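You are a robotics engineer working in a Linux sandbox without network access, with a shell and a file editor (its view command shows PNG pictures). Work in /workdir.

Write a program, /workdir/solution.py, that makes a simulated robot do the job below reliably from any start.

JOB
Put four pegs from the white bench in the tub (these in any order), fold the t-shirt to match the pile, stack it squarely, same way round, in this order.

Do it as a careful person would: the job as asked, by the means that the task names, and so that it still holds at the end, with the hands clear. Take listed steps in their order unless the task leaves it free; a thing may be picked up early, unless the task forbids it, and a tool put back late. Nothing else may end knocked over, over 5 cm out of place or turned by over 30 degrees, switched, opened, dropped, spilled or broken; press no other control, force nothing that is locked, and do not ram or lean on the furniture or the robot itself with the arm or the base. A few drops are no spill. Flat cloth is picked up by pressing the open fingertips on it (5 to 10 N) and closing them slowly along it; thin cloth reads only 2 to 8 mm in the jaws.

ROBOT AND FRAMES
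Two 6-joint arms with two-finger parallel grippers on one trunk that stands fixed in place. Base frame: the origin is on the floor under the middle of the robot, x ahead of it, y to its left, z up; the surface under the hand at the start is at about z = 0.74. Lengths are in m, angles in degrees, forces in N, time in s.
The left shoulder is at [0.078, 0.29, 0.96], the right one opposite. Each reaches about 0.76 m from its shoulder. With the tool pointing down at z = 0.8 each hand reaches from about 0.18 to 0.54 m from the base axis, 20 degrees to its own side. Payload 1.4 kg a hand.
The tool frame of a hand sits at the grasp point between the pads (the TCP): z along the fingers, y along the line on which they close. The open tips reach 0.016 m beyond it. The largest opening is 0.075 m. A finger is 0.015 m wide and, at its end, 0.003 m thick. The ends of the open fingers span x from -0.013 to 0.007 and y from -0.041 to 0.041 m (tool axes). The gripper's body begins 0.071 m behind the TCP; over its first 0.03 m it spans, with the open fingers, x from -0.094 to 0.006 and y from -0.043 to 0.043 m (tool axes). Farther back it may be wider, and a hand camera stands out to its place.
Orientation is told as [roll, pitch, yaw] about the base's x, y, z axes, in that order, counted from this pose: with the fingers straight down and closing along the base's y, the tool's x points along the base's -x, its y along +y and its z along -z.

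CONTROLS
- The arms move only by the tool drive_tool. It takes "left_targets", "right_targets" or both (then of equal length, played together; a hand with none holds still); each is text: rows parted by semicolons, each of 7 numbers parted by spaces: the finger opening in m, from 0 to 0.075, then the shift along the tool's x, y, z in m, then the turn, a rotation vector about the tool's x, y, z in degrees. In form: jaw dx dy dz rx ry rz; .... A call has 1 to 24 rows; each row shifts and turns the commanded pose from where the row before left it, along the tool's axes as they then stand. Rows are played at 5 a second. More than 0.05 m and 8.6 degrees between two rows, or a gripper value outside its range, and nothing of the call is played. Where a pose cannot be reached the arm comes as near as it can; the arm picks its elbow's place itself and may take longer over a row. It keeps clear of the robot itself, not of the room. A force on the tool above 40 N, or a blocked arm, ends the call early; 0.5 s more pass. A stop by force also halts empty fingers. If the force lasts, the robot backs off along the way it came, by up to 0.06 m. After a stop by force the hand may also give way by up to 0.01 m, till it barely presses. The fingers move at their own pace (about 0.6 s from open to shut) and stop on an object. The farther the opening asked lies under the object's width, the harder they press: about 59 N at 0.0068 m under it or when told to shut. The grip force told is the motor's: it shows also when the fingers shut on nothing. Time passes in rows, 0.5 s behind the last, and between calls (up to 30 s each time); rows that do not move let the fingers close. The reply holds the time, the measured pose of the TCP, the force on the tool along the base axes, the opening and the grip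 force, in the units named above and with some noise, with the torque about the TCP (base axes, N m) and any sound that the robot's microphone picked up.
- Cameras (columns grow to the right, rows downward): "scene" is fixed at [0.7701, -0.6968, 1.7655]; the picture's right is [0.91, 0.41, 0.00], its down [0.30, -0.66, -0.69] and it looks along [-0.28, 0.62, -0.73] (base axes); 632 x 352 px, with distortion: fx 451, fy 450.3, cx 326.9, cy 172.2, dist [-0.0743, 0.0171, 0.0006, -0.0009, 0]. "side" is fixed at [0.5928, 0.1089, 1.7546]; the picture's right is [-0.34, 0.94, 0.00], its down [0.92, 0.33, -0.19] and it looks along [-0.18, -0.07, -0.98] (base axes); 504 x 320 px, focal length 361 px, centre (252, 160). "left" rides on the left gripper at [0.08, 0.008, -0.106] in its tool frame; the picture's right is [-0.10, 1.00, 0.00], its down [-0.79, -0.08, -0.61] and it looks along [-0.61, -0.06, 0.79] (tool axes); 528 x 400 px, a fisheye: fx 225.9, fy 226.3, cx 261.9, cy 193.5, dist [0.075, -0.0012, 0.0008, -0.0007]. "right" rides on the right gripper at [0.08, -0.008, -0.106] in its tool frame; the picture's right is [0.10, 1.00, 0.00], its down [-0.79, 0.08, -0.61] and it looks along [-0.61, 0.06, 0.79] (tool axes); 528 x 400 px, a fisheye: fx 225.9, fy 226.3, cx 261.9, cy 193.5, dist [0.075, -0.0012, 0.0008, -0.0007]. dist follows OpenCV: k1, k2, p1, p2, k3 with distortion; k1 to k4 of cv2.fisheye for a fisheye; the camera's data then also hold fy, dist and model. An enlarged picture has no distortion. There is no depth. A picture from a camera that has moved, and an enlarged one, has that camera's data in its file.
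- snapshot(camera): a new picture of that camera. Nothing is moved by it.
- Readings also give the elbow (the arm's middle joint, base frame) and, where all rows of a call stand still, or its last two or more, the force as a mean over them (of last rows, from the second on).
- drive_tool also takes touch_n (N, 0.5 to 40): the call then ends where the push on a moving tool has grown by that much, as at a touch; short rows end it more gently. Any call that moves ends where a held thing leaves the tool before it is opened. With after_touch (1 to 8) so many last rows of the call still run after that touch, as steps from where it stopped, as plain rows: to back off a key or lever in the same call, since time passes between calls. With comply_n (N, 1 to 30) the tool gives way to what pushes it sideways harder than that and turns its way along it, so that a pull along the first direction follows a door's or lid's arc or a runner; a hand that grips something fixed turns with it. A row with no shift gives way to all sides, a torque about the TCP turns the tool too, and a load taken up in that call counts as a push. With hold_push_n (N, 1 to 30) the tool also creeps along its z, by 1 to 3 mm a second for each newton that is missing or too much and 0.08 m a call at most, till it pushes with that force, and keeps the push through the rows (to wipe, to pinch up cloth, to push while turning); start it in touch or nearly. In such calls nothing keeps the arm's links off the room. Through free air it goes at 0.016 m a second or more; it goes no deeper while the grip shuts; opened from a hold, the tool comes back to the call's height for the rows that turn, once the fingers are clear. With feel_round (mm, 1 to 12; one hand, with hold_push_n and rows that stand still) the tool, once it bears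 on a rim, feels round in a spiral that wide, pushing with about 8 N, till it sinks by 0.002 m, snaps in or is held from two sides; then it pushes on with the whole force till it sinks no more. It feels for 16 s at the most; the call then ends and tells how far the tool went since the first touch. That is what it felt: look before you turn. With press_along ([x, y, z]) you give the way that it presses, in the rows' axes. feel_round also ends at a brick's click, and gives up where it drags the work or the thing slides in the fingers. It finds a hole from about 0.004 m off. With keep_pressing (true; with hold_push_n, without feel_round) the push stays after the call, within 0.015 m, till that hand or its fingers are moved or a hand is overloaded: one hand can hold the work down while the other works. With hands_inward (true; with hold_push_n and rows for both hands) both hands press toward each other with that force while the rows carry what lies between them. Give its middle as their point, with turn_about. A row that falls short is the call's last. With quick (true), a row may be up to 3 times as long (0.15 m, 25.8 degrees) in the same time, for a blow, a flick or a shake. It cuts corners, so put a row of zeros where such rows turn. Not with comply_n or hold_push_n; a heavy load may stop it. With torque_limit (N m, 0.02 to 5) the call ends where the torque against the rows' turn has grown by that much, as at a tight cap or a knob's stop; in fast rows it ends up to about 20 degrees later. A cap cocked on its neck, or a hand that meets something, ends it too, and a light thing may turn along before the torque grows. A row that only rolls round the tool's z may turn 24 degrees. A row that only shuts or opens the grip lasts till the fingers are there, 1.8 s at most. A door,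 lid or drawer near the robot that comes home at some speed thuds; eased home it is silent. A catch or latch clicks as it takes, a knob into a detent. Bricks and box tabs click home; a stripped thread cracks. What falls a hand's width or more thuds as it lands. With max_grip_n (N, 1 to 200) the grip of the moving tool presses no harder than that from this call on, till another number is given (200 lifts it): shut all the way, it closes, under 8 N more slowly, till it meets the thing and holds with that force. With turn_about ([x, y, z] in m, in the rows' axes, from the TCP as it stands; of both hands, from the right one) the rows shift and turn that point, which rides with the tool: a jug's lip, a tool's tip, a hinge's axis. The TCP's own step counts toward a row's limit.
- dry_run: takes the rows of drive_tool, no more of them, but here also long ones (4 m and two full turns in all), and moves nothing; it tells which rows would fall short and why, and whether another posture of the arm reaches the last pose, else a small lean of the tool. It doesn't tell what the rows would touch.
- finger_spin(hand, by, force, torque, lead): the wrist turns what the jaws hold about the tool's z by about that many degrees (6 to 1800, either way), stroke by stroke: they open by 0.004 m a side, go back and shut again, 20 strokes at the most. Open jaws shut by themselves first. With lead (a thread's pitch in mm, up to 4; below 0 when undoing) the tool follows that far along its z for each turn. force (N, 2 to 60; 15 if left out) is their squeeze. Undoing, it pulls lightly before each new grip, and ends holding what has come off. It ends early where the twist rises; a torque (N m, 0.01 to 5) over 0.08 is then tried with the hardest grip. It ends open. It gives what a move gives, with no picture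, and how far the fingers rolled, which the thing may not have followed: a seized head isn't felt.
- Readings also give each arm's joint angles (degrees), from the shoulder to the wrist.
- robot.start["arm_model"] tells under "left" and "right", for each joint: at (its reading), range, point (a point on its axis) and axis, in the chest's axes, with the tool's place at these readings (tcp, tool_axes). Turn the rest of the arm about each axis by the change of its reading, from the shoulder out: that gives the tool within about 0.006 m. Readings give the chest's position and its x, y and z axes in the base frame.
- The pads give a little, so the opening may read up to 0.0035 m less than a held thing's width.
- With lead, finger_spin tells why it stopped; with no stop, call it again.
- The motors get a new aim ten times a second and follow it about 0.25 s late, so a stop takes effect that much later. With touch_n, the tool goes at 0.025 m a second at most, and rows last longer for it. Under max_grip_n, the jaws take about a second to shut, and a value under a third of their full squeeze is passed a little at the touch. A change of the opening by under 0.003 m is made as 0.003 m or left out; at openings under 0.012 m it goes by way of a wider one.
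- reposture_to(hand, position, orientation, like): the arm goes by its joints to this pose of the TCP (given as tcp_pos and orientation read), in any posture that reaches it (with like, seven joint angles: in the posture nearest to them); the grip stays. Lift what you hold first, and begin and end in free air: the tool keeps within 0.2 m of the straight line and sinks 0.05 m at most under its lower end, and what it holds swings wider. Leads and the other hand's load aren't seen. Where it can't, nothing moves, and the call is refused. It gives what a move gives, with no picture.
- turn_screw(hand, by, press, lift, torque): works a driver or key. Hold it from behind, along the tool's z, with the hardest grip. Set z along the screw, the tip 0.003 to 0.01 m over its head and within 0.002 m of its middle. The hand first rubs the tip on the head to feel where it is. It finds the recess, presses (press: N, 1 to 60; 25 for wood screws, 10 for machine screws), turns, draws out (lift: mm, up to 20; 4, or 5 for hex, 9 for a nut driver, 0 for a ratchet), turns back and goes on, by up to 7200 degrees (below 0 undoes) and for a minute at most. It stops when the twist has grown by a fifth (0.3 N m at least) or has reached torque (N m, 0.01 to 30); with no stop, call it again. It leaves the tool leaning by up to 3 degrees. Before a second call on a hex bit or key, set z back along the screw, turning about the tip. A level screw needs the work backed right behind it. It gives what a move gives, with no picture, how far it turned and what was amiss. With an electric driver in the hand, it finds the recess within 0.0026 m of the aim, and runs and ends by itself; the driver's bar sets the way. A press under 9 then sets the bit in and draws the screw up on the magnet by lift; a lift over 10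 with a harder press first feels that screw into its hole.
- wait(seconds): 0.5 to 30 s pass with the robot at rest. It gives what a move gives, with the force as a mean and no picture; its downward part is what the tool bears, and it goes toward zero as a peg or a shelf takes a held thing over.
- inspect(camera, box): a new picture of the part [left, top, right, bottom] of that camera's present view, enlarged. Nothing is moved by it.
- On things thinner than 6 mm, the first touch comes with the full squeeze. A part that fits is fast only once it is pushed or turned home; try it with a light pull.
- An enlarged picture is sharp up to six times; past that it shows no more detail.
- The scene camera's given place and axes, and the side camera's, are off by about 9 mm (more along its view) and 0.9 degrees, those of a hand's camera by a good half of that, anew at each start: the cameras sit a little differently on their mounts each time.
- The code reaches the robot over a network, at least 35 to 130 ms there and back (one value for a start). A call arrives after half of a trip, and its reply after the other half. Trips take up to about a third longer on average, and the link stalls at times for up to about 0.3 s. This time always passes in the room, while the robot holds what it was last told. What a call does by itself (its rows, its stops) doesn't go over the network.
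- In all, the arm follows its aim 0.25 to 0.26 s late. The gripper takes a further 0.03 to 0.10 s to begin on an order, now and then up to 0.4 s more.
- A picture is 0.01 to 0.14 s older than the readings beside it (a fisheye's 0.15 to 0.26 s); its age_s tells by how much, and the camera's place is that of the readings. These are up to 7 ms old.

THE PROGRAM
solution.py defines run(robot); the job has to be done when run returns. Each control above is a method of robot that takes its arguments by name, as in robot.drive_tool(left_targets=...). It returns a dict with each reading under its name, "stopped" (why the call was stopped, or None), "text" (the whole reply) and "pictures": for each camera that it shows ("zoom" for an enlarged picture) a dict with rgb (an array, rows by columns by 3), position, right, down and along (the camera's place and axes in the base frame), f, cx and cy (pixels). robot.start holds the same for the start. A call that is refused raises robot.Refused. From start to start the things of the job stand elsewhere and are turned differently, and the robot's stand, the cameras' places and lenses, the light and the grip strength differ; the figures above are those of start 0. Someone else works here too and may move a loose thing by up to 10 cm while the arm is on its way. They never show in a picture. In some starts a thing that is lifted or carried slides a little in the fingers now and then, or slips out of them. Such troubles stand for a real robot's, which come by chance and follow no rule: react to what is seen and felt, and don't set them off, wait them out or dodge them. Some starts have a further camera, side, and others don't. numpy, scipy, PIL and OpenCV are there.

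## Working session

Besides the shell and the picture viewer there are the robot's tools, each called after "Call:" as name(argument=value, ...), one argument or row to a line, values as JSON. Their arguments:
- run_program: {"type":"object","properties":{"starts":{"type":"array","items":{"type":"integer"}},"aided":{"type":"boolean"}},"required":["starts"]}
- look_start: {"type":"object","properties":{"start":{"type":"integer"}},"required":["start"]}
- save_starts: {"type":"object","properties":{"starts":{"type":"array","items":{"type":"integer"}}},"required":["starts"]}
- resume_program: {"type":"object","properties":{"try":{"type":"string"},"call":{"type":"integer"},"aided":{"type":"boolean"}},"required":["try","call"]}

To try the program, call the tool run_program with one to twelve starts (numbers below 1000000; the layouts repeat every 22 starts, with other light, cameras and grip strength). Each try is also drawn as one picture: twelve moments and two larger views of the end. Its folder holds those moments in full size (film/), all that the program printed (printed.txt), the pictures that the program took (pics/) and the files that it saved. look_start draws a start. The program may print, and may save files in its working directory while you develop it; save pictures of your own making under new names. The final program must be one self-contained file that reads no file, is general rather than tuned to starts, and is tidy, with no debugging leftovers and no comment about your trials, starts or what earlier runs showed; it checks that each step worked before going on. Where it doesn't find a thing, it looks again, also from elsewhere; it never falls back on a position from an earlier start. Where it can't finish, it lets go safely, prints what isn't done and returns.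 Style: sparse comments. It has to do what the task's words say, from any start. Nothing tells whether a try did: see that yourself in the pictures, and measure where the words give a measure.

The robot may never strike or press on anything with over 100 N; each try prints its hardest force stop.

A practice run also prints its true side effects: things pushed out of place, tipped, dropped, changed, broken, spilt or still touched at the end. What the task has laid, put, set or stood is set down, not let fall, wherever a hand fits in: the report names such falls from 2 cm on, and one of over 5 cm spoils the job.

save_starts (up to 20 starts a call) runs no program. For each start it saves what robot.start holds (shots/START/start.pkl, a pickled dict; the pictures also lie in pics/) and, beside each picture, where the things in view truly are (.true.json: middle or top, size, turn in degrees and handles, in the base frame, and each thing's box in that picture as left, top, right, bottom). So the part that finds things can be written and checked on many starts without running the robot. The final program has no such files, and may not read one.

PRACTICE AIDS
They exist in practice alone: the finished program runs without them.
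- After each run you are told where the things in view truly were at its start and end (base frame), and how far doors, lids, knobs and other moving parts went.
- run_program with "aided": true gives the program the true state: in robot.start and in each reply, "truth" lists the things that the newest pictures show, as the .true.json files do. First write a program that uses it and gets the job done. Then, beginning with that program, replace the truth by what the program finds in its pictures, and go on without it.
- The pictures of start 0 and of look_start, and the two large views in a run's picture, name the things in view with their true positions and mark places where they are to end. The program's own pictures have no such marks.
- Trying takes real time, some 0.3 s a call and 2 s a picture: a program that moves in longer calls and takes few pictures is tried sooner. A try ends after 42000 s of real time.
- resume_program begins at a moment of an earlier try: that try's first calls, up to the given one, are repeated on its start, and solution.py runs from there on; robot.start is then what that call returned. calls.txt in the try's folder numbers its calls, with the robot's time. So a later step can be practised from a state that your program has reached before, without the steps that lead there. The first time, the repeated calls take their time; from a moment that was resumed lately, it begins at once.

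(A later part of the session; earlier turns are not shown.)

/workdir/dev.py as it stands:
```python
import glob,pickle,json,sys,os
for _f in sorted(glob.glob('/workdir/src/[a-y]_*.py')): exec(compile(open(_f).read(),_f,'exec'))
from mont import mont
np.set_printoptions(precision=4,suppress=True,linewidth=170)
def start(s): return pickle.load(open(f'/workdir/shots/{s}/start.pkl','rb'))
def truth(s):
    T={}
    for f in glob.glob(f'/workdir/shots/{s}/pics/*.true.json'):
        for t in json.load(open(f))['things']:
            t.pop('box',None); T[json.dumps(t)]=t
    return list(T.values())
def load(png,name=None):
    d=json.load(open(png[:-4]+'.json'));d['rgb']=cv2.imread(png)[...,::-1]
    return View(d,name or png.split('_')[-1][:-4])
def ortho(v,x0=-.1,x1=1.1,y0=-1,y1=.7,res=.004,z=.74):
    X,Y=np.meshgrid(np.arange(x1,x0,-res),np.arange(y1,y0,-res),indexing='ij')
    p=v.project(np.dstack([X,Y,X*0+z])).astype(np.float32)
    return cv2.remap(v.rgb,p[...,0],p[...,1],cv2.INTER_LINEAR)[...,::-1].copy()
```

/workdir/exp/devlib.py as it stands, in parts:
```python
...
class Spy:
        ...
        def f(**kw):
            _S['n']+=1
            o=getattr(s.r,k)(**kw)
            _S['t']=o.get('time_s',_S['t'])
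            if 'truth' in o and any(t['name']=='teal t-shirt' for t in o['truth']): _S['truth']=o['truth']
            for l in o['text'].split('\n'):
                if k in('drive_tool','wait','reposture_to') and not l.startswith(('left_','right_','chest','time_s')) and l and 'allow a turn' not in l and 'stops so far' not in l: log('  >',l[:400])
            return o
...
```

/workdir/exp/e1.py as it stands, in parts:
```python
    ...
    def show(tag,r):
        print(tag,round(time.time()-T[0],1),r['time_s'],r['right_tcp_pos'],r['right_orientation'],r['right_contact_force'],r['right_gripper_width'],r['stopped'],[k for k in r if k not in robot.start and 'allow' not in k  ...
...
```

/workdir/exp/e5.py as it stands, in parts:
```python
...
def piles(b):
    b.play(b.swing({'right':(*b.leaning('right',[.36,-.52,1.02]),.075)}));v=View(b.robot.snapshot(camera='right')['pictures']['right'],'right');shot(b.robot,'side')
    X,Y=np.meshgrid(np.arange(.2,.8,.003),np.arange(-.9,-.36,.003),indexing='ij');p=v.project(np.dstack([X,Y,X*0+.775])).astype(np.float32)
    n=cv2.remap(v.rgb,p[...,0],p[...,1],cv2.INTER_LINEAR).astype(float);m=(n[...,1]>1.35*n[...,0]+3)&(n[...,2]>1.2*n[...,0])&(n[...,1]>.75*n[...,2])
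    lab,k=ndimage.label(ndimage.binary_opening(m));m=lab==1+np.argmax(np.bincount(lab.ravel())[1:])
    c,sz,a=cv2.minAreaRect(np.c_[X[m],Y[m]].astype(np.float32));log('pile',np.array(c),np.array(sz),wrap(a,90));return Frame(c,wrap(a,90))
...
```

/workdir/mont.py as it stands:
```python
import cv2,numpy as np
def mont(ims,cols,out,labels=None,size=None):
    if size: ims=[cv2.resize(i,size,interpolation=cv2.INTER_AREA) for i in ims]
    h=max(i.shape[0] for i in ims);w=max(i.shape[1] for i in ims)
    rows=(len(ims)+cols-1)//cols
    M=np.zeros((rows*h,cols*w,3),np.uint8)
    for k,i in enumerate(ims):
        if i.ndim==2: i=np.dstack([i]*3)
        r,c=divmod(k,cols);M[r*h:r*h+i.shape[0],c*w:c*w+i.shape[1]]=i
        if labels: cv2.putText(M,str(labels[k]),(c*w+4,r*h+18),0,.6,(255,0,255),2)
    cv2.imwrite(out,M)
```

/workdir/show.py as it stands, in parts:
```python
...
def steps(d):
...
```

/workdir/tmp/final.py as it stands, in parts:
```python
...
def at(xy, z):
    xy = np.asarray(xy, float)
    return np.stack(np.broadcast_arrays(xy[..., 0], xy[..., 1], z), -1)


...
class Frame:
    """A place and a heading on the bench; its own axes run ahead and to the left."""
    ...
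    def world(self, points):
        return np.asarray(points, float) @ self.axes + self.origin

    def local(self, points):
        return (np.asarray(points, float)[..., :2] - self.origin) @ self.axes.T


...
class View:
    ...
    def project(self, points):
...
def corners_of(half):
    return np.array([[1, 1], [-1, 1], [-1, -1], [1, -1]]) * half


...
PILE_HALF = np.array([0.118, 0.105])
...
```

```bash
cd /workdir && export OPENBLAS_NUM_THREADS=1; cat > tmp/pl.py <<'E'
exec(open('/workdir/show.py').read().split("if __name__")[0])
ims=[];L=[];R=.001
def framed(v,f,z):
    X,Y=np.meshgrid(np.arange(.18,-.18,-R),np.arange(.17,-.17,-R),indexing='ij');p=v.project(at(f.world(np.dstack([X,Y])),z)).astype(np.float32)
    im=cv2.remap(v.rgb,p,None,cv2.INTER_CUBIC).astype(np.float32);im=cv2.GaussianBlur(im,(0,0),.7);im=im+1.0*(im-cv2.GaussianBlur(im,(0,0),7));g=np.median(im[(abs(X)<.1)&(abs(Y)<.1)][:,1])
    im=np.clip(im*165/g,0,255).astype(np.uint8)[...,::-1].copy()
    cv2.polylines(im,[np.int32(([.18,.17]-corners_of(PILE_HALF))[:,::-1]/R)],True,(255,0,0))
    return im
for d in DIRS:
    S=steps(d);name=d.split('start')[-1]
    f0=[Frame(*s['pile']) for s in S if s['label']=='packet'][0]
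    s=[s for s in S if s['label']=='lies'][-1];ims.append(framed(s['sights'][-1],f0,.79));L.append(name)
mont(ims,4,'/workdir/v/a.png',L)
E
(echo "DIRS=['runs/040_start%d'%s for s in range(400,412)]"; cat tmp/pl.py) | python3 -
```

```text
(no output)
```

View /workdir/v/a.png

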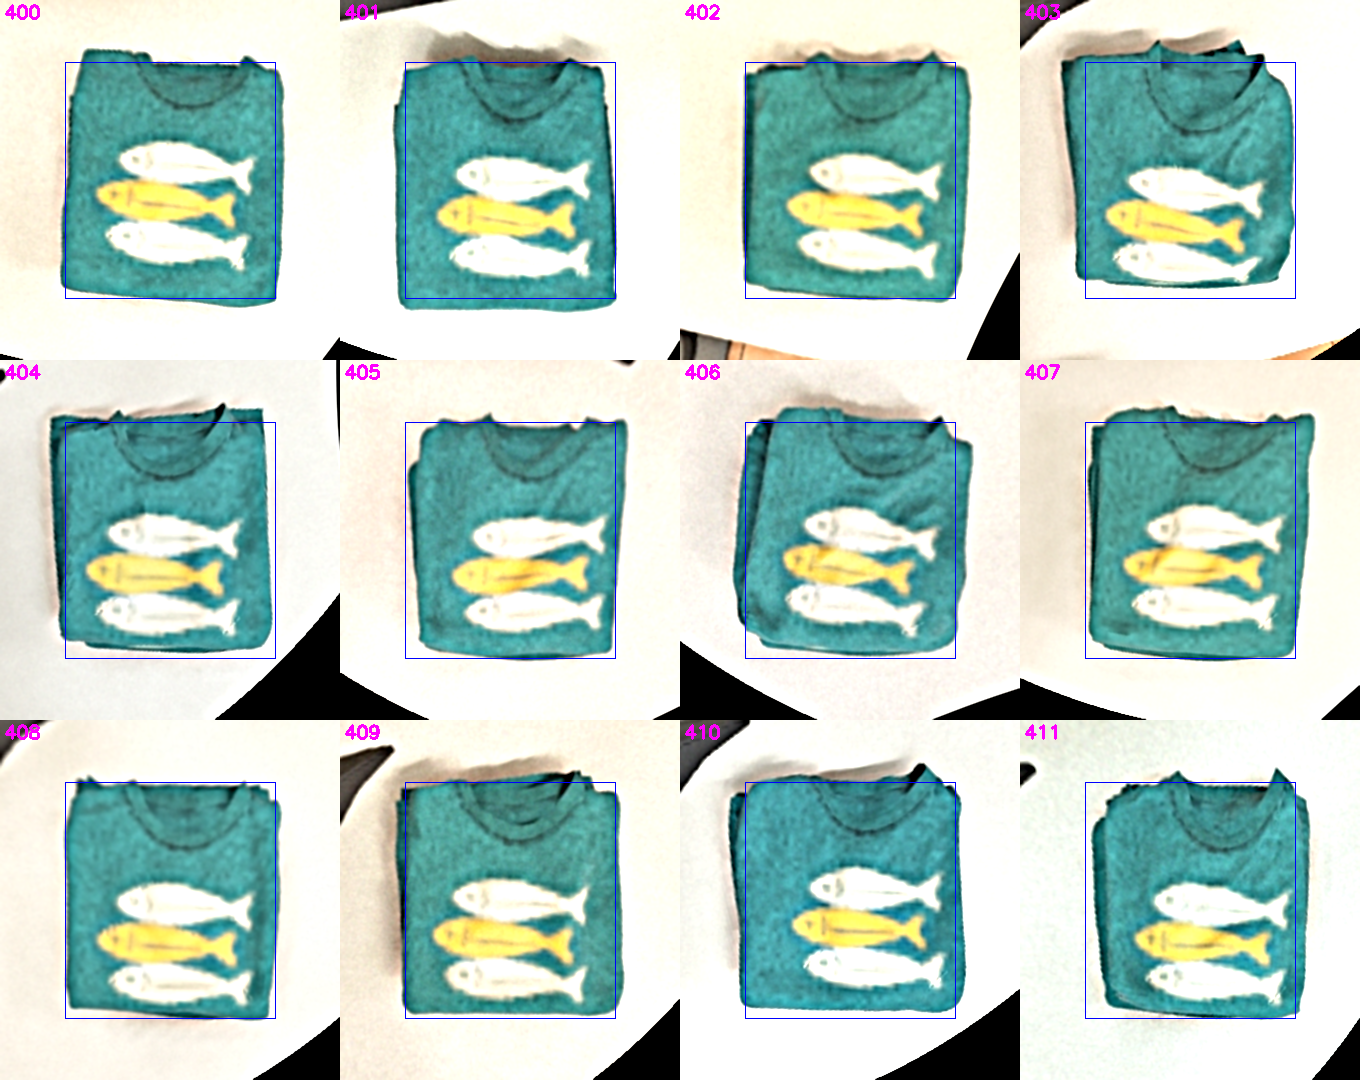

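View /workdir/runs/040_start403/film.png

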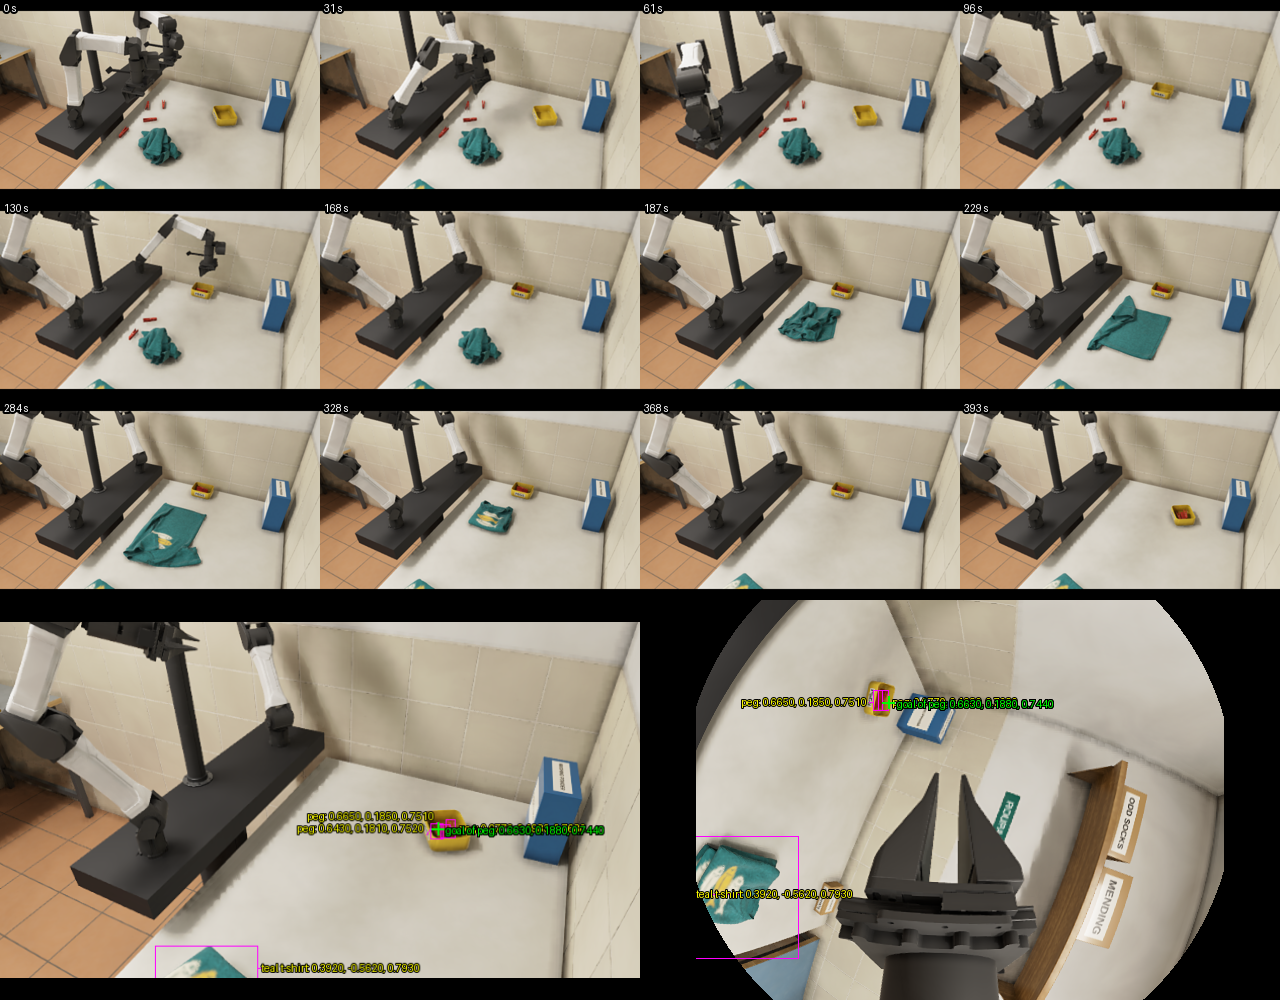

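```bash
cd /workdir && ls runs/040_start403/film runs/040_start400/film; grep -E 'STEP|lowered|gripped|peg |FAIL' runs/040_start400/log.txt | head -48 | cut -c1-200; ls runs/040_start403/pics | tail -30 | tr '\n' ' '
```

```text
runs/040_start400/film:
00_0s.png
01_31s.png
02_58s.png
03_94s.png
04_127s.png
05_161s.png
06_206s.png
07_264s.png
08_323s.png
09_351s.png
10_392s.png
11_415s.png

runs/040_start403/film:
00_0s.png
01_31s.png
02_61s.png
03_96s.png
04_130s.png
05_168s.png
06_187s.png
07_229s.png
08_284s.png
09_328s.png
10_368s.png
11_393s.png
[0 0s 0] STEP Bench.get_bearings loose
[38 36s 54] STEP Pegs.store_one loose
[40 44s 59] peg left [0.666 0.303] []
[41 48s 63] gripped 7.3083 [0.671 0.301 0.752] 0.0157 [-4.   0.7  3.2]
[43 53s 69] lowered [0.481 0.11  0.751] [ 0.001 -0.     0.005] 0.0157 [-1.9  1.8  2.4]
[49 58s 76] STEP Pegs.store_one loose
[51 62s 79] peg right [ 0.681 -0.033] [array([ 0.005, -0.006])]
[52 66s 82] gripped 7.5167 [ 0.679 -0.05   0.745] 0.0164 [0.  0.3 0.1]
[54 71s 101] lowered [0.38  0.024 0.746] [ 0.002 -0.001  0.   ] 0.0164 [ 0.3 -0.3  1.5]
[60 76s 108] STEP Pegs.store_one loose
[62 80s 112] peg left [0.483 0.118] [array([-0.005, -0.009])]
[64 81s 114] peg left [0.483 0.118] [array([-0.006, -0.009])]
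[65 85s 117] gripped 0.0044 [0.478 0.11  0.745] 0.015 [-0.4 -0.6 -0.5]
[68 90s 124] lowered [0.316 0.188 0.757] [ 0.001 -0.001  0.003] 0.0147 [-2.8 -0.1  1.1]
[74 94s 130] STEP Pegs.store_one loose
[76 98s 134] peg left [0.377 0.04 ] [array([-0.002, -0.011])]
[78 99s 135] peg left [0.377 0.04 ] [array([-0.002, -0.011])]
[79 103s 138] gripped 0.0087 [0.377 0.029 0.747] 0.015 [ 0.4 -0.1  0.9]
[82 107s 145] lowered [0.318 0.19  0.762] [0.002 0.    0.008] 0.015 [-1.7  1.   8. ]
[88 112s 152] STEP Pegs.store_one loose
[90 116s 155] peg left [0.5   0.293] [array([-0.005, -0.001])]
[91 120s 158] gripped 0.0019 [0.497 0.293 0.747] 0.0143 [1.6 1.2 0.9]
[94 124s 165] lowered [0.317 0.188 0.78 ] [ 0.001 -0.002  0.013] 0.0143 [ 0.3 -0.1 10.2]
[95 126s 166] FAIL the peg did not get down to its place
[103 134s 178] STEP Pegs.store_one loose
[105 138s 182] peg left [0.319 0.33 ] [array([0.   , 0.005])]
[106 142s 185] gripped 0.009 [0.321 0.335 0.746] 0.0147 [-1.  -0.2 -0.2]
[109 147s 191] lowered [0.345 0.2   0.77 ] [0.001 0.001 0.003] 0.0147 [-0.9  2.   1.1]
[115 151s 198] STEP Pegs.store_one loose
[117 154s 201] peg left [0.502 0.295] [array([-0.005, -0.   ])]
[118 158s 205] gripped 0.0019 [0.498 0.297 0.748] 0.0143 [-2.6 -0.3 -0.2]
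[121 163s 211] lowered [0.317 0.188 0.781] [ 0.001 -0.001  0.014] 0.0143 [-1.  -0.4 11.7]
[122 164s 213] FAIL the peg did not get down to its place
[130 173s 225] STEP Pegs.store_one loose
[132 176s 228] peg left [0.505 0.299] [array([-0.005,  0.001])]
[133 180s 231] gripped 0.0021 [0.501 0.3   0.746] 0.0143 [-2.7 -0.1  0. ]
[136 185s 238] lowered [0.317 0.189 0.779] [ 0.001 -0.001  0.012] 0.0143 [-1.2  0.2 10. ]
[142 190s 245] STEP Pegs.set_tub_aside loose
[145 198s 254] tub gripped [0.283 0.178 0.769] 0.0024 [-0.6 -0.9 -0.1]
[152 206s 267] STEP Shirt.work loose
[163 226s 610] STEP Shirt.work loose
[174 245s 892] STEP Shirt.work loose
[186 264s 1184] STEP Shirt.work loose
[198 287s 1448] STEP Shirt.work loose
[209 304s 1621] STEP Shirt.work loose
[220 323s 1792] STEP Shirt.work loose
[230 339s 1965] STEP Shirt.work one side
[237 351s 2101] STEP Shirt.work strip
255_right.json 255_right.png 259_side.json 259_side.png 260_scene.json 260_scene.png 261_left.json 261_left.png 262_right.json 262_right.png 264_right.json 264_right.png 266_side.json 266_side.png 267_scene.json 267_scene.png 268_left.json 268_left.png 269_right.json 269_right.png 271_left.json 271_left.png 276_side.json 276_side.png 277_scene.json 277_scene.png 278_left.json 278_left.png 279_right.json 279_right.png 
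```

```bash
cd /workdir && export OPENBLAS_NUM_THREADS=1; cat > tmp/tb.py <<'E'
exec(open('/workdir/dev.py').read())
ims=[];L=[]
for d in DIRS:
    best=None
    for f in sorted(glob.glob(d+'/pics/*_left.png'))[-12:]:
        im=cv2.imread(f);h=cv2.cvtColor(im,cv2.COLOR_BGR2HSV)
        m=((h[...,0]>15)&(h[...,0]<32)&(h[...,1]>150)&(h[...,2]>60)).astype(np.uint8)
        m=cv2.morphologyEx(m,cv2.MORPH_OPEN,np.ones((2,2)));n,l,st,c=cv2.connectedComponentsWithStats(cv2.dilate(m,np.ones((5,5))))
        if n>1:
            k=1+st[1:,4].argmax()
            if best is None or st[k,4]>=.8*best[0]: best=st[k,4],im,st[k],f
    _,im,s,f=best;r=int(max(s[2],s[3])*.62);x,y=s[0]+s[2]//2+r,s[1]+s[3]//2+r
    im=cv2.copyMakeBorder(im,r,r,r,r,0)[y-r:y+r,x-r:x+r];ims.append(cv2.resize(im,(320,320),interpolation=cv2.INTER_CUBIC));L.append(d.split('start')[-1]+' '+f[-12:-9])
mont(ims,4,'/workdir/v/a.png',L)
E
(echo "DIRS=['runs/040_start%d'%s for s in range(400,412)]"; cat tmp/tb.py) | python3 -; grep -E 'lowered|tub' runs/040_start403/log.txt | cut -c1-160
```

```text
[5 2s 8] seen [['tub', array([0.659, 0.189]), 120]] 0
[34 39s 51] seen [['tub', array([0.659, 0.189]), 120]] 0
[34 39s 54] seen [['tub', array([0.668, 0.188]), 121]] 0
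[54 61s 83] seen [['tub', array([0.665, 0.19 ]), 120], ['pile', array([ 0.373, -0.573]), -14]] 0.8776
[59 64s 88] seen [['tub', array([0.666, 0.187]), 119], ['pile', array([ 0.376, -0.565]), -11]] 0.627
[59 64s 88] tub plan 3.6828 [0.48 0.38] -180.0 [ 0.401  0.222 -0.889]
[61 68s 91] tub moved? 0.003
[62 73s 95] tub gripped [0.635 0.242 0.768] 0.0026 [ 1.3 -0.5  0.4]
[69 82s 108] seen [['tub', array([0.473, 0.389]), 0], ['pile', array([ 0.372, -0.565]), -11]] 0.6274
[78 96s 125] seen [['tub', array([0.473, 0.389]), -180], ['pile', array([ 0.38 , -0.565]), -11]] 0.6174
[83 107s 136] tub moved? 0.0004
[84 110s 139] lowered [0.475 0.405 0.757] [0.002 0.    0.003] 0.0145 [ 1.3 -0.3  0.2]
[90 115s 146] seen [['tub', array([0.473, 0.389]), -180], ['pile', array([ 0.369, -0.563]), -11]] 0.6291
[95 125s 157] tub moved? 0.0015
[96 128s 159] lowered [0.475 0.374 0.756] [ 0.002 -0.     0.002] 0.0139 [ 0.3 -0.9  1.2]
[102 132s 166] seen [['tub', array([0.472, 0.392]), 178], ['pile', array([ 0.369, -0.563]), -11]] 0.6141
[107 144s 178] tub moved? 0.0015
[108 146s 180] lowered [0.474 0.407 0.77 ] [ 0.001 -0.     0.003] 0.0139 [-0.4 -0.3 -0.1]
[114 150s 187] seen [['tub', array([0.477, 0.39 ]), 0], ['pile', array([ 0.369, -0.563]), -11]] 0.6245
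[119 161s 199] tub moved? 0.0
[120 164s 202] lowered [0.478 0.377 0.769] [0.002 0.001 0.002] 0.0142 [ 0.6 -0.7  1.1]
[126 168s 209] seen [['tub', array([0.474, 0.389]), -180], ['pile', array([ 0.369, -0.563]), -11]] 0.6274
[137 187s 615] seen [['tub', array([0.474, 0.392]), 0], ['pile', array([ 0.374, -0.563]), -11]] 0.6138
[149 209s 926] seen [['tub', array([0.472, 0.389]), 0], ['pile', array([ 0.376, -0.568]), -11]] 0.6192
[161 229s 1281] seen [['tub', array([0.472, 0.389]), 0], ['pile', array([ 0.381, -0.568]), -10]] 0.6093
[171 246s 1471] seen [['tub', array([0.472, 0.39 ]), -180], ['pile', array([ 0.374, -0.563]), -11]] 0.6136
[182 266s 1663] seen [['tub', array([0.472, 0.392]), 0], ['pile', array([ 0.372, -0.563]), -11]] 0.6169
[192 284s 1847] seen [['tub', array([0.468, 0.389]), -180], ['pile', array([ 0.375, -0.563]), -11]] 0.6116
[202 300s 2054] seen [['tub', array([0.469, 0.39 ]), 0], ['pile', array([ 0.373, -0.563]), -11]] 0.6176
[209 313s 2215] seen [['tub', array([0.474, 0.39 ]), -180], ['pile', array([ 0.373, -0.563]), -11]] 0.6191
[216 327s 2416] seen [['tub', array([0.466, 0.39 ]), -180], ['pile', array([ 0.375, -0.563]), -11]] 0.6213
[228 352s 2699] seen [['tub', array([0.468, 0.39 ]), -180], ['pile', array([ 0.384, -0.576]), -17]] 0.6213
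[237 368s 2898] seen [['tub', array([0.466, 0.39 ]), -180], ['pile', array([ 0.387, -0.577]), -17]] 0.6213
[244 376s 2907] seen [['tub', array([0.468, 0.39 ]), 0], ['pile', array([ 0.39 , -0.576]), -17]] 0.6213
[244 376s 2907] STEP Pegs.return_tub packet
[244 376s 2907] tub plan 3.5383 [0.666 0.187] 119.3578 [ 0.002  0.439 -0.899]
[246 379s 2910] tub moved? 0.0345
[247 383s 2915] tub gripped [0.409 0.391 0.771] 0.0026 [0.8 0.2 1. ]
[254 392s 2928] seen [['tub', array([0.656, 0.185]), 119], ['pile', array([ 0.39 , -0.576]), -17]] 0.6213
```

View /workdir/v/a.png

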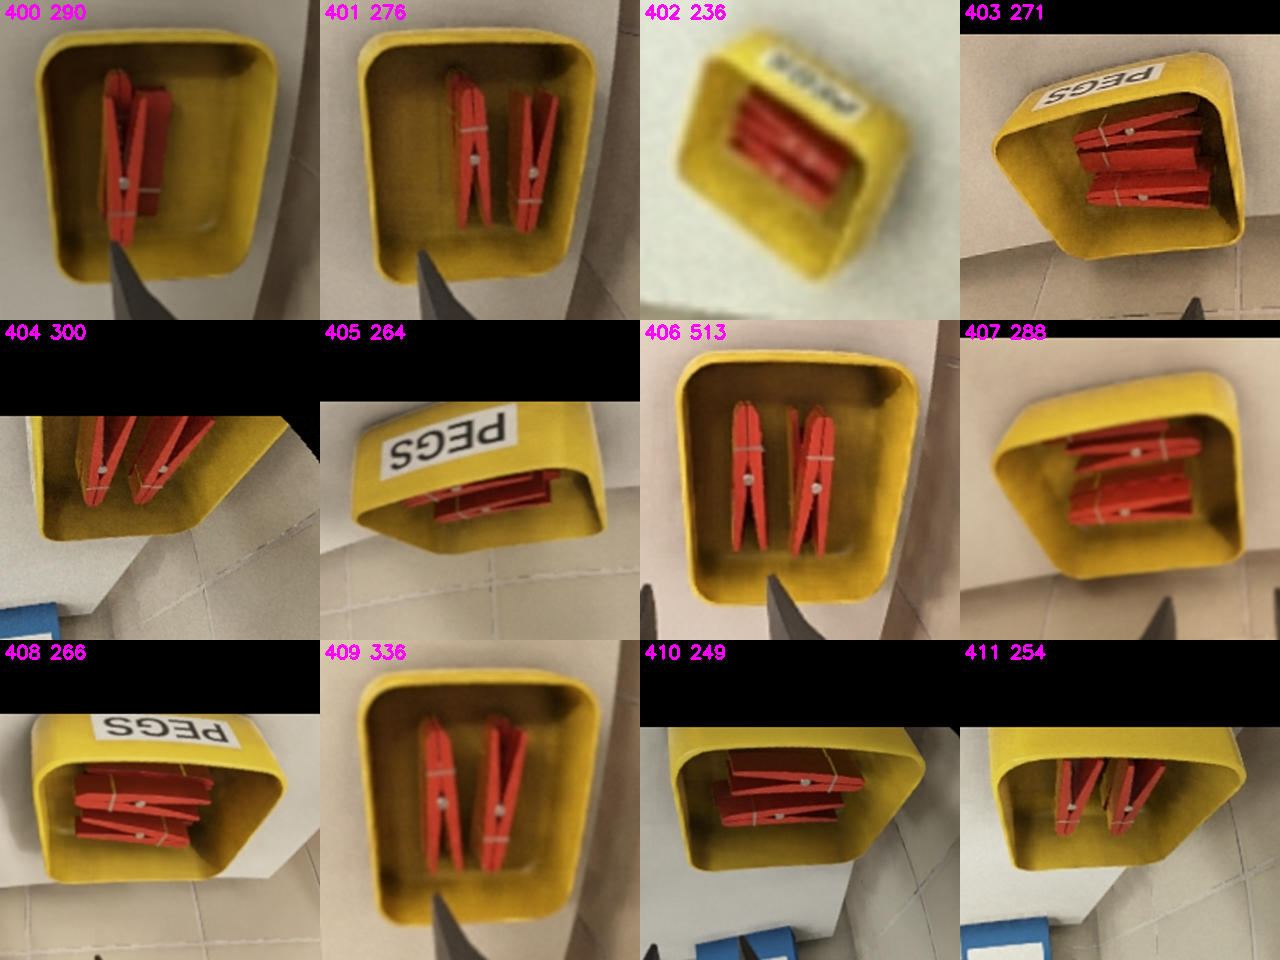

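```bash
cd /workdir && export OPENBLAS_NUM_THREADS=1; cat > tmp/mt.py <<'E'
exec(open('/workdir/show.py').read().split("if __name__")[0])
P=pickle.load(open('tmp/piles.pkl','rb'));print(P)
T={400:([0.52,-0.536],[[0.603,-0.503],[0.612,-0.577],[0.53,-0.526],[0.565,-0.577]],[0.646,-0.559]),
401:([0.388,-0.606],[[0.454,-0.551],[0.492,-0.623],[0.389,-0.62],[0.435,-0.611]],[0.51,-0.586]),
402:([0.448,-0.45],[[0.532,-0.39],[0.555,-0.487],[0.441,-0.441],[0.487,-0.432]],[0.566,-0.447]),
403:([0.392,-0.562],[[0.512,-0.539],[0.474,-0.667],[0.371,-0.556],[0.453,-0.557]],[0.493,-0.625]),
404:([0.391,-0.616],[[0.513,-0.63],[0.462,-0.733],[0.394,-0.595],[0.414,-0.648]],[0.48,-0.682]),
405:([0.492,-0.605],[[0.581,-0.549],[0.586,-0.658],[0.51,-0.561],[0.531,-0.617]],[0.614,-0.601]),
406:([0.495,-0.553],[[0.539,-0.447],[0.634,-0.567],[0.498,-0.556],[0.535,-0.574]],[0.608,-0.522]),
407:([0.477,-0.629],[[0.568,-0.594],[0.55,-0.693],[0.498,-0.621],[0.516,-0.664]],[0.594,-0.659]),
408:([0.509,-0.428],[[0.624,-0.445],[0.589,-0.503],[0.516,-0.405],[0.524,-0.474]],[0.6,-0.49]),
409:([0.451,-0.529],[[0.543,-0.54],[0.54,-0.62],[0.453,-0.517],[0.461,-0.576]],[0.55,-0.58]),
410:([0.498,-0.634],[[0.605,-0.603],[0.584,-0.701],[0.48,-0.655],[0.556,-0.646]],[0.602,-0.686]),
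411:([0.593,-0.506],[[0.697,-0.515],[0.675,-0.599],[0.571,-0.478],[0.624,-0.54]],[0.698,-0.558])}
for k,(m,c,t) in T.items():
    S=steps('runs/040_start%d'%k);f=[Frame(*s['pile']) for s in S if s['label']=='packet'][0]
    print(k,f.origin,round(f.yaw,1),'mid',f.local(m).round(3),'collar',f.local(t).round(3),'hem',f.local(c[:2]).round(3).tolist())
E
python3 - < tmp/mt.py; cat src/i_shirt.py
```

```text
{0: [0.449, -0.592, -16.0], 15: [0.583, -0.483, -12.0], 18: [0.384, -0.478, 15.0], 21: [0.473, -0.422, 19.0], 9: [0.486, -0.593, 15.0], 16: [0.396, -0.524, 9.0], 4: [0.526, -0.528, 0.0], 6: [0.443, -0.449, 13.0], 10: [0.486, -0.545, 33.0], 11: [0.471, -0.615, 0.0], 12: [0.51, -0.419, -24.0], 14: [0.473, -0.637, -15.0], 17: [0.433, -0.587, 10.0], 19: [0.474, -0.515, 6.0], 2: [0.535, -0.454, 18.0], 7: [0.366, -0.564, -9.0], 8: [0.365, -0.627, -29.0], 1: [0.46, -0.51, 11.0], 20: [0.497, -0.476, 19.0], 5: [0.4, -0.602, 16.0], 13: [0.439, -0.519, -22.0]}
400 [ 0.531  -0.5253] 1.6 mid [-0.011 -0.01 ] collar [ 0.114 -0.037] hem [[0.073, 0.02], [0.079, -0.054]]
401 [ 0.4067 -0.6027] 19.1 mid [-0.019  0.003] collar [ 0.103 -0.018] hem [[0.062, 0.033], [0.074, -0.047]]
402 [ 0.4403 -0.4549] 12.4 mid [0.009 0.003] collar [ 0.124 -0.019] hem [[0.104, 0.044], [0.105, -0.056]]
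403 [ 0.3844 -0.5764] -17.0 mid [0.003 0.016] collar [ 0.118 -0.015] hem [[0.111, 0.073], [0.112, -0.06]]
404 [ 0.3649 -0.6363] -33.7 mid [0.01  0.031] collar [0.121 0.026] hem [[0.12, 0.087], [0.134, -0.026]]
405 [ 0.4914 -0.6051] 12.8 mid [0.001 0.   ] collar [ 0.12  -0.023] hem [[0.1, 0.035], [0.081, -0.072]]
406 [ 0.4793 -0.5518] 30.6 mid [ 0.013 -0.009] collar [ 0.126 -0.04 ] hem [[0.105, 0.06], [0.125, -0.092]]
407 [ 0.4807 -0.6169] -1.1 mid [-0.003 -0.012] collar [ 0.114 -0.04 ] hem [[0.087, 0.025], [0.071, -0.075]]
408 [ 0.5155 -0.4319] -26.4 mid [-0.008  0.001] collar [ 0.102 -0.014] hem [[0.103, 0.036], [0.097, -0.031]]
409 [ 0.4514 -0.5355] -23.4 mid [-0.003  0.006] collar [ 0.108 -0.002] hem [[0.086, 0.032], [0.115, -0.042]]
410 [ 0.4755 -0.6566] -17.0 mid [0.015 0.028] collar [0.13  0.009] hem [[0.108, 0.089], [0.117, -0.011]]
411 [ 0.5765 -0.5072] -15.4 mid [0.016 0.006] collar [ 0.131 -0.017] hem [[0.118, 0.025], [0.119, -0.062]]
# ---------------------------------------------------------------- spreading and folding

HANG = np.array([0.47, 1.23])
WIDEST = 0.54
WIPE = 0.03
HEM_SWIVEL = -8.0
# Where a side fold is held: so far along the hem from its corner, and along the shoulder from the neck.
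CREASE_GRIPS = np.array([0.047, 0.074])
# With one side folded in: how far the other hem corner, neck point and sleeve tip lie from the crease, and the leeway.
FROM_CREASE = np.array([[0.268, 0.158, 0.36], [0.026, 0.023, 0.032]])
FOLDED_WIDTH = 0.203
# The fold takes up some cloth, so the shoulders are laid this far short of their mirror image.
HALF_FOLD_SHORT = 0.033


class Shirt:
    """Takes the shirt from loose, through one side and both sides folded in, to a packet."""

    def __init__(self, bench):
        self.bench, self.body = bench, bench.body
        self.stage, self.heaped, self.held = "loose", True, None
        self.grips, self.prints = CREASE_GRIPS, [0]
        self.misses = self.creases = 0
        self.dice = np.random.default_rng(0)

    def work(self):
        """One step, chosen by how the shirt lies after the last one."""
        shape, stage = Shape(self.bench.grid, self.bench.shirt), self.stage
        self.stage, self.heaped = "loose", bool(shape.area < 0.045)
        self.prints.append(self.print_area())
        try:
            if stage == "one side" and (found := self.one_side_in(shape)):
                self.fold_far_side(shape, *found)
            elif stage == "strip" and (found := self.strip(shape)):
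                self.fold_in_half(shape, found)
            else:
                self.spread(shape)
            self.misses = 0
        except Miss:
            self.misses = (self.misses + 1) % 5
            self.stage = stage if self.misses < 3 else "loose"
            self.prints.pop()
            raise

    def lane(self, creased):
        """The y on which the shirt is laid out, between the pile and the tub."""
        return np.clip(self.bench.pile.world(corners_of(PILE_HALF))[:, 1].max() + 0.3, -0.04 * creased, 0.05)

    def print_area(self):
        grid = Grid((0.2, -0.4), (0.85, 0.4), 0.005)
        white, ochre = (footprint(self.bench.sights, colour, grid, [BENCH + 0.008]) for colour in ("white", "ochre"))
        inner = self.bench.grid.sample(morph(self.bench.shirt, cv2.MORPH_ERODE, 5), grid.xy) > 0.5
        return ((white + ochre > 0.5) & inner).sum() * grid.step ** 2

    def just_held(self, pair):
        return self.held is not None and norm(pair[:, None] - self.held).min(1).max() < 0.075

    def inset(self):
        """How far inside the edge the cloth is pinched; deeper after each miss, and on a heap."""
        return INSET + 0.008 * min(self.misses + self.heaped, 2)

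    def choices(self, shape):
        """Kinds of hold with the pinches for the left and the right hand, the most telling first."""
        inset, patient = self.inset(), self.misses < 3
        for side in shape.sides():
            if side.sense < 0 and not self.just_held(side.hem[:1]) and self.creases < 6 and patient:
                pair = [point_on(line, grip) for line, grip in zip(side[1:], self.grips)]
                yield "crease", [Pinch(a - inset * unit(a - b), heading(a - b)) for a, b in (pair, pair[::-1])]
        pairs = [("hem", pair) for pair in shape.hems() if not self.just_held(pair) and patient]
        if not pairs and self.held is not None and 0.26 < norm(self.held[0] - self.held[1]) < 0.38 and shape.shoulders_away():
            corner = shape.corner_near(self.held[1])
            for inward, reach in ((0, 0.675), (0.02, 0.665), (0.04, 0.655), (0.06, 0.635)):
                hem = min(shape.points, key=lambda point: norm(point - corner - [0, inward]))
                shoulder = min(shape.points[norm(shape.points - self.body.arm["right"].base) < reach],
                               key=lambda point: norm(Frame(corner, HEM_SWIVEL).local(point) - [0.44, 0.07]))
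                yield "side", [shape.pinch(hem, inset), shape.pinch(shoulder, inset)]
        pairs += [("sleeves", pair) for _, pair in sorted(shape.sleeves(), key=lambda sleeve: sleeve[0])
                  if not self.just_held(pair) and patient and not self.heaped]
        doubt = 0.03 * (1 + self.misses)
        edges = sorted(shape.edges(), key=lambda edge: 0.25 * self.just_held(edge[1]) - self.dice.normal(edge[0], doubt))
        for kind, pair in pairs + [("any", pair) for _, pair in edges[:12]]:
            for order in sorted((1, -1), key=lambda order: abs(swivel(pair[::order]))):
                yield kind, [shape.pinch(corner, inset) for corner in pair[::order]]

    def spread(self, shape):
        """Takes the shirt at two places, lets it hang from them and lays it out.

        Held on the line of a side fold, that side hangs down double and lands folded over the shirt."""
        for kind, pinches in self.choices(shape):
            points, outward = (np.array(column) for column in zip(*pinches))
            if abs(swivel(points)) > 125 or not self.bench.is_free(np.vstack([points, points + INSET * way(outward)])):
                continue
            span = min(norm(points[0] - points[1]) + 0.004, WIDEST)
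            place = np.array([HANG[0], self.lane(kind == "crease")])
            height, taut = (1.17, max(span, 0.415)) if kind == "crease" else (HANG[1], span)
            course = [at(points, BENCH + 0.1), abreast((points.mean(0) + place) / 2, 1.02, span, swivel(points) / 2),
                      abreast(place, height, taut)]
            hold = Hold(self.body, pinches, course, inset=self.inset())
            log("choice", kind, points.tolist(), hold.plan and hold.plan.cost)  #DEV
            if hold.plan:
                draw(points, kind, self.bench)  #DEV
                hold.pinch([TWO_LAYERS if kind == "crease" and self.misses < 2 else ONE_LAYER, ONE_LAYER])
                self.held, self.creases = None, (self.creases + 1) * (kind == "crease")
                hold.lift().take(hold.plan, 0, speed=0.25).take(hold.plan, 1, 2, speed=0.4).play()
                span = self.stretch(hold, place, height, taut)
                held("hang")  #DEV
                self.stage = "one side" if kind == "crease" else "loose"
                return self.lay_out(hold, span, place[1], kind == "crease")
        return self.fetch(shape)

    def fetch(self, shape):
        """Brings a shirt that both hands cannot reach at once to the middle of the bench."""
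        for hand in sorted(HANDS, key=lambda h: norm(shape.cells.mean(0) - self.body.arm[h].base)):
            goal = np.array([0.45, -0.1 * SIGN[hand]])
            for point in sorted(shape.points[::5], key=lambda point: norm(point - goal) + self.dice.normal(0, 0.02)):
                pinch = shape.pinch(point, self.inset())
                course = leaving([at([pinch.point], BENCH + 0.2), at([goal], BENCH + 0.15), at([goal], BENCH + 0.03)])
                if self.bench.is_free([point]) and (hold := Hold(self.body, [pinch], course, [hand], inset=0.042)).plan:
                    draw([pinch.point, goal], "fetch", self.bench)  #DEV
                    hold.pinch()
                    self.held = None
                    return hold.release(hold.lift().take(hold.plan, 0, -3, speed=0.3), hold.plan)
        raise Failure("the shirt is out of reach")

    def stretch(self, hold, place, height, span):
        """Parts the hands until they lag behind, which shows that the cloth is taut; tells that span."""
        while True:
            reached = norm(np.subtract(*hold.tips()))
            log("stretch", span, reached)  #DEV
            if span - reached > 0.016 or span >= WIDEST or not hold.gripping():
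                return reached - 0.3 * max(span - reached, 0)
            span += np.interp(span - reached, [0.004, 0.012], [0.06, 0.03])
            Move(self.body).take(hold.onward([abreast(place, height, span)]), 0).play()

    def lay_out(self, hold, span, lane, creased):
        """Lets the shirt hang still at arm's length, and lays it down while drawing back."""
        height, slope, turned = 1.15, (0.25, 0.18), 0
        if span < 0.42 and not creased:
            height, slope, turned = (1.22, (0.11, 0.035), HEM_SWIVEL) if span < 0.36 else (1.26, (0.09, 0.04), 0)
        farthest = outstretched(self.body, abreast([0, lane], 0, span, turned)[:, 1], height)
        frame = Frame((0, lane), turned)
        frame = Frame((frame.local(farthest)[:, 0].min() / frame.axes[0, 0], lane), turned)
        end = max(self.bench.near(lane + np.array([-0.23, 0.23])).max() + 0.04, 0.325 if creased else 0.305) - span / 2 * frame.axes[0, 1]
        end = (end - frame.origin[0]) / frame.axes[0, 0]
        course = [abreast(frame.world([x, 0]), z, span, turned)
                  for x, z in ((0, height), (-slope[0], height - slope[1]), (end + 0.06, BENCH + 0.07), (end, BENCH + 0.02))]
        plan = hold.onward(leaving(course, WIPE * creased * unit(course[-1] - course[-1][::-1])[:, :2]))
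        self.held = course[-1][:, :2]
        move = Move(self.body).take(plan, 0, speed=0.45).pause(3)
        hold.release(move.take(plan, 1, 2, speed=0.4).take(plan, 3, speed=0.2), plan)

    def one_side_in(self, shape):
        """A frame along the crease, and the open side, if the shirt lies face down with the other side neatly in."""
        side = next((side for side in shape.sides() if side.sense < 0), None)
        if not side:
            return None
        marks = np.array([side.hem[0], side.shoulder[0], side.shoulder[-1]])
        frame = Frame(marks[0], heading(marks[0] - marks[1]) + 13)
        edge = frame.local(shape.points)
        edge = edge[(edge[:, 1] > 0.18) & (abs(edge[:, 0] + 0.215) < 0.17)]
        if len(edge) < 20 or abs(frame.yaw - 90) > 30:
            return None
        slope, offset = np.polyfit(*edge.T, 1)
        frame = Frame(frame.world([0, offset]), frame.yaw + heading([1, slope]))
        (along, across), marks = frame.local(shape.cells).T, frame.local(marks)
        off, band = -marks[:, 1] - FROM_CREASE[0], along[abs(across + 0.045) < 0.02]
        self.grips = np.clip(self.grips + np.clip(off[:2], -0.015, 0.015) * [0.3, -0.4], CREASE_GRIPS - 0.01, CREASE_GRIPS + 0.01)
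        square = abs([band.max(), band.min()] - marks[:2, 0]).max() < 0.027 and np.ptp(band) > 0.435
        face_down = self.prints[-1] < min(0.0006, self.prints[-2] / 2)
        log("one side", off, [band.max(), band.min()] - marks[:2, 0], np.ptp(band), self.prints[-2:])  #DEV
        return (frame, side) if face_down and square and (abs(off) < FROM_CREASE[1]).all() else None

    def fold_far_side(self, shape, frame, side):
        pinches = [shape.pinch(shape.corner_near(place), self.inset()) for place in (side.hem[0], side.shoulder[-1])]
        grips = frame.local([pinch.point for pinch in pinches])
        crease = np.maximum(-FOLDED_WIDTH, frame.local([side.hem[0], side.shoulder[0]])[:, 1] + [0.052, -0.06])
        ends = np.c_[grips[:, 0], 2 * crease - grips[:, 1] - [0.01, 0.04]]
        first, last = at(frame.world(grips), BENCH + 0.005), at(frame.world(ends), BENCH + np.array([0.022, 0.028]))
        draw(frame.world([[0, 0], [-.46, 0], [-.46, crease[1]], [0, crease[0]]]))  #DEV
        self.fold("strip", self.folds(pinches, arc(first, last, 0.35 * norm(last - first)), LEVEL, self.inset()))

    def folds(self, pinches, course, firm, inset):
        """The holds by which the hands, one way round or the other, can follow the course of a fold."""
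        draw([pinch.point for pinch in pinches], "fold", self.bench)  #DEV
        course = np.array(leaving(course, WIPE * unit((course[-1] - course[0])[:, :2])))
        holds = [Hold(self.body, pinches[::order], course[:, ::order], firm=firm, inset=inset)
                 for order in (1, -1) if abs(swivel(course[0, ::order])) < 125]
        return [hold for hold in holds if hold.plan]

    def fold(self, stage, holds):
        hold = easiest(holds)
        hold.pinch()
        self.stage = stage
        hold.release(hold.lift().take(hold.plan, 0, -3, speed=0.24), hold.plan)

    def strip(self, shape):
        box = squared(shape, 90)
        log("strip", box.frame.origin, box.frame.yaw, box.half, box.excess, box.fill)  #DEV
        return box if (abs(box.half - [0.222, PILE_HALF[1]]) < [0.03, 0.028]).all() and box.excess < 0.04 else None

    def fold_in_half(self, shape, strip):
        """Lays the shoulders over onto the hem."""
        frame, inset = strip.frame, INSET + 0.008
        along, across = frame.local(shape.cells).T
        edges = np.percentile(across[abs(along + strip.half[0] - 0.05) < 0.015], [99, 1])
        for margin, splay, firm in ((0.02, 25, SQUARE), (0.035, 25, SQUARE), (0.02, 0, LEVEL), (0.035, 0, LEVEL)):
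            sides = edges + [-margin, margin]
            points = np.array([shape.edge_on(Frame(frame.world([0, side]), frame.yaw + 180)) for side in sides]) + inset * frame.axes[0]
            ends = np.c_[-HALF_FOLD_SHORT - frame.local(points)[:, 0], 1.06 * sides - 0.06 * sides.mean()]
            pinches = [Pinch(point, frame.yaw + 180 + turned) for point, turned in zip(points, (-splay, splay))]
            draw(frame.world(corners_of(strip.half)))  #DEV
            if holds := self.folds(pinches, arc(at(points, BENCH + 0.005), at(frame.world(ends), BENCH + 0.032), [0.125] * 2), firm, inset):
                break
        self.fold("packet", holds)
```

```bash
cd /workdir && export OPENBLAS_NUM_THREADS=1; python3 - <<'E'
exec(open('/workdir/dev.py').read())
for d in sorted(os.listdir('shots'),key=int):
    s=int(d)
    for t in truth(s):
        n=t.get('name') or t.get('label') or str(list(t.values())[0])
        if not any(k in n for k in('peg','teal t-shirt','tub')): print(s,s%22,json.dumps(t)[:260])
E
grep -rn "piles.pkl" --include=*.py . | head
```

```text
./tmp/tr2.py:4:P=pickle.load(open('tmp/piles.pkl','rb'))
./tmp/tr.py:11:print(sorted(P.items()));pickle.dump(P,open('tmp/piles.pkl','wb'))
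./tmp/mt.py:2:P=pickle.load(open('tmp/piles.pkl','rb'));print(P)
```

```bash
cd /workdir && cat tmp/tr.py | head -12; python3 - <<'E'
import glob,json,collections
C=collections.Counter()
for f in glob.glob('/workdir/shots/*/pics/*.true.json')+glob.glob('/workdir/runs/*/pics/*.true.json')+glob.glob('/workdir/start0/pics/*.true.json'):
    j=json.load(open(f))
    for t in j['things']: C[t.get('name')]+=1
print(C,list(j))
f='/workdir/shots/15/pics/000_scene.true.json';print(open(f).read()[:2500])
E
```

```text
exec(open('/workdir/dev.py').read())
import re
V={'over':0}
np.set_printoptions(precision=3,suppress=True,linewidth=200)
P={}
for d in sorted(glob.glob('runs/0[12]*_start*/log.txt')):
    s=int(d.split('start')[1].split('/')[0])%22
    L=[l for l in open(d) if 'seen' in l and "'pile'" in l]
    if len(L)>3:
        n=[float(x) for x in re.findall(r'-?\d+\.?\d*',L[3].split("'pile'")[1])];P[s]=n[:3]
print(sorted(P.items()));pickle.dump(P,open('tmp/piles.pkl','wb'))
grip=np.array([-.093,-.07])
Counter({'peg': 1024, 'peg tub': 256, 'teal t-shirt': 256, 'tub': 152, 'folded teal t-shirt': 64}) ['time_s', 'things']
{"time_s": 0.0, "things": [{"name": "peg", "centre": [0.565, 0.294, 0.748], "size": [0.078, 0.018, 0.016], "yaw": 170.0, "tilt": 0, "foot_top_z": [0.74, 0.756], "box": [420, 157, 444, 179]}, {"name": "peg tub", "top": [0.761, 0.068, 0.744], "size": [0.124, 0.104], "yaw": -17.0}, {"name": "peg", "centre": [0.361, 0.047, 0.748], "size": [0.078, 0.018, 0.016], "yaw": 40.0, "tilt": 0, "foot_top_z": [0.74, 0.756], "box": [300, 168, 330, 178]}, {"name": "peg", "centre": [0.551, 0.066, 0.748], "size": [0.078, 0.018, 0.016], "yaw": 102.0, "tilt": 0, "foot_top_z": [0.74, 0.756], "box": [362, 195, 383, 219]}, {"name": "peg", "centre": [0.455, 0.336, 0.748], "size": [0.078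, 0.018, 0.016], "yaw": 171.0, "tilt": 0, "foot_top_z": [0.74, 0.756], "box": [399, 134, 421, 153]}, {"name": "teal t-shirt", "centre": [0.501, -0.102, 0.77], "corners": [[0.611, -0.059, 0.746], [0.437, -0.025, 0.749], [0.368, -0.088, 0.755], [0.56, -0.191, 0.753]], "top_z": 0.828, "own_corners": [[0.428, -0.136, 0.742], [0.511, -0.132, 0.745], [0.546, -0.176, 0.741], [0.402, -0.069, 0.741]], "lies_open": 0.18, "neck": [0.593, -0.059, 0.749], "box": [261, 190, 352, 272]}]}
```

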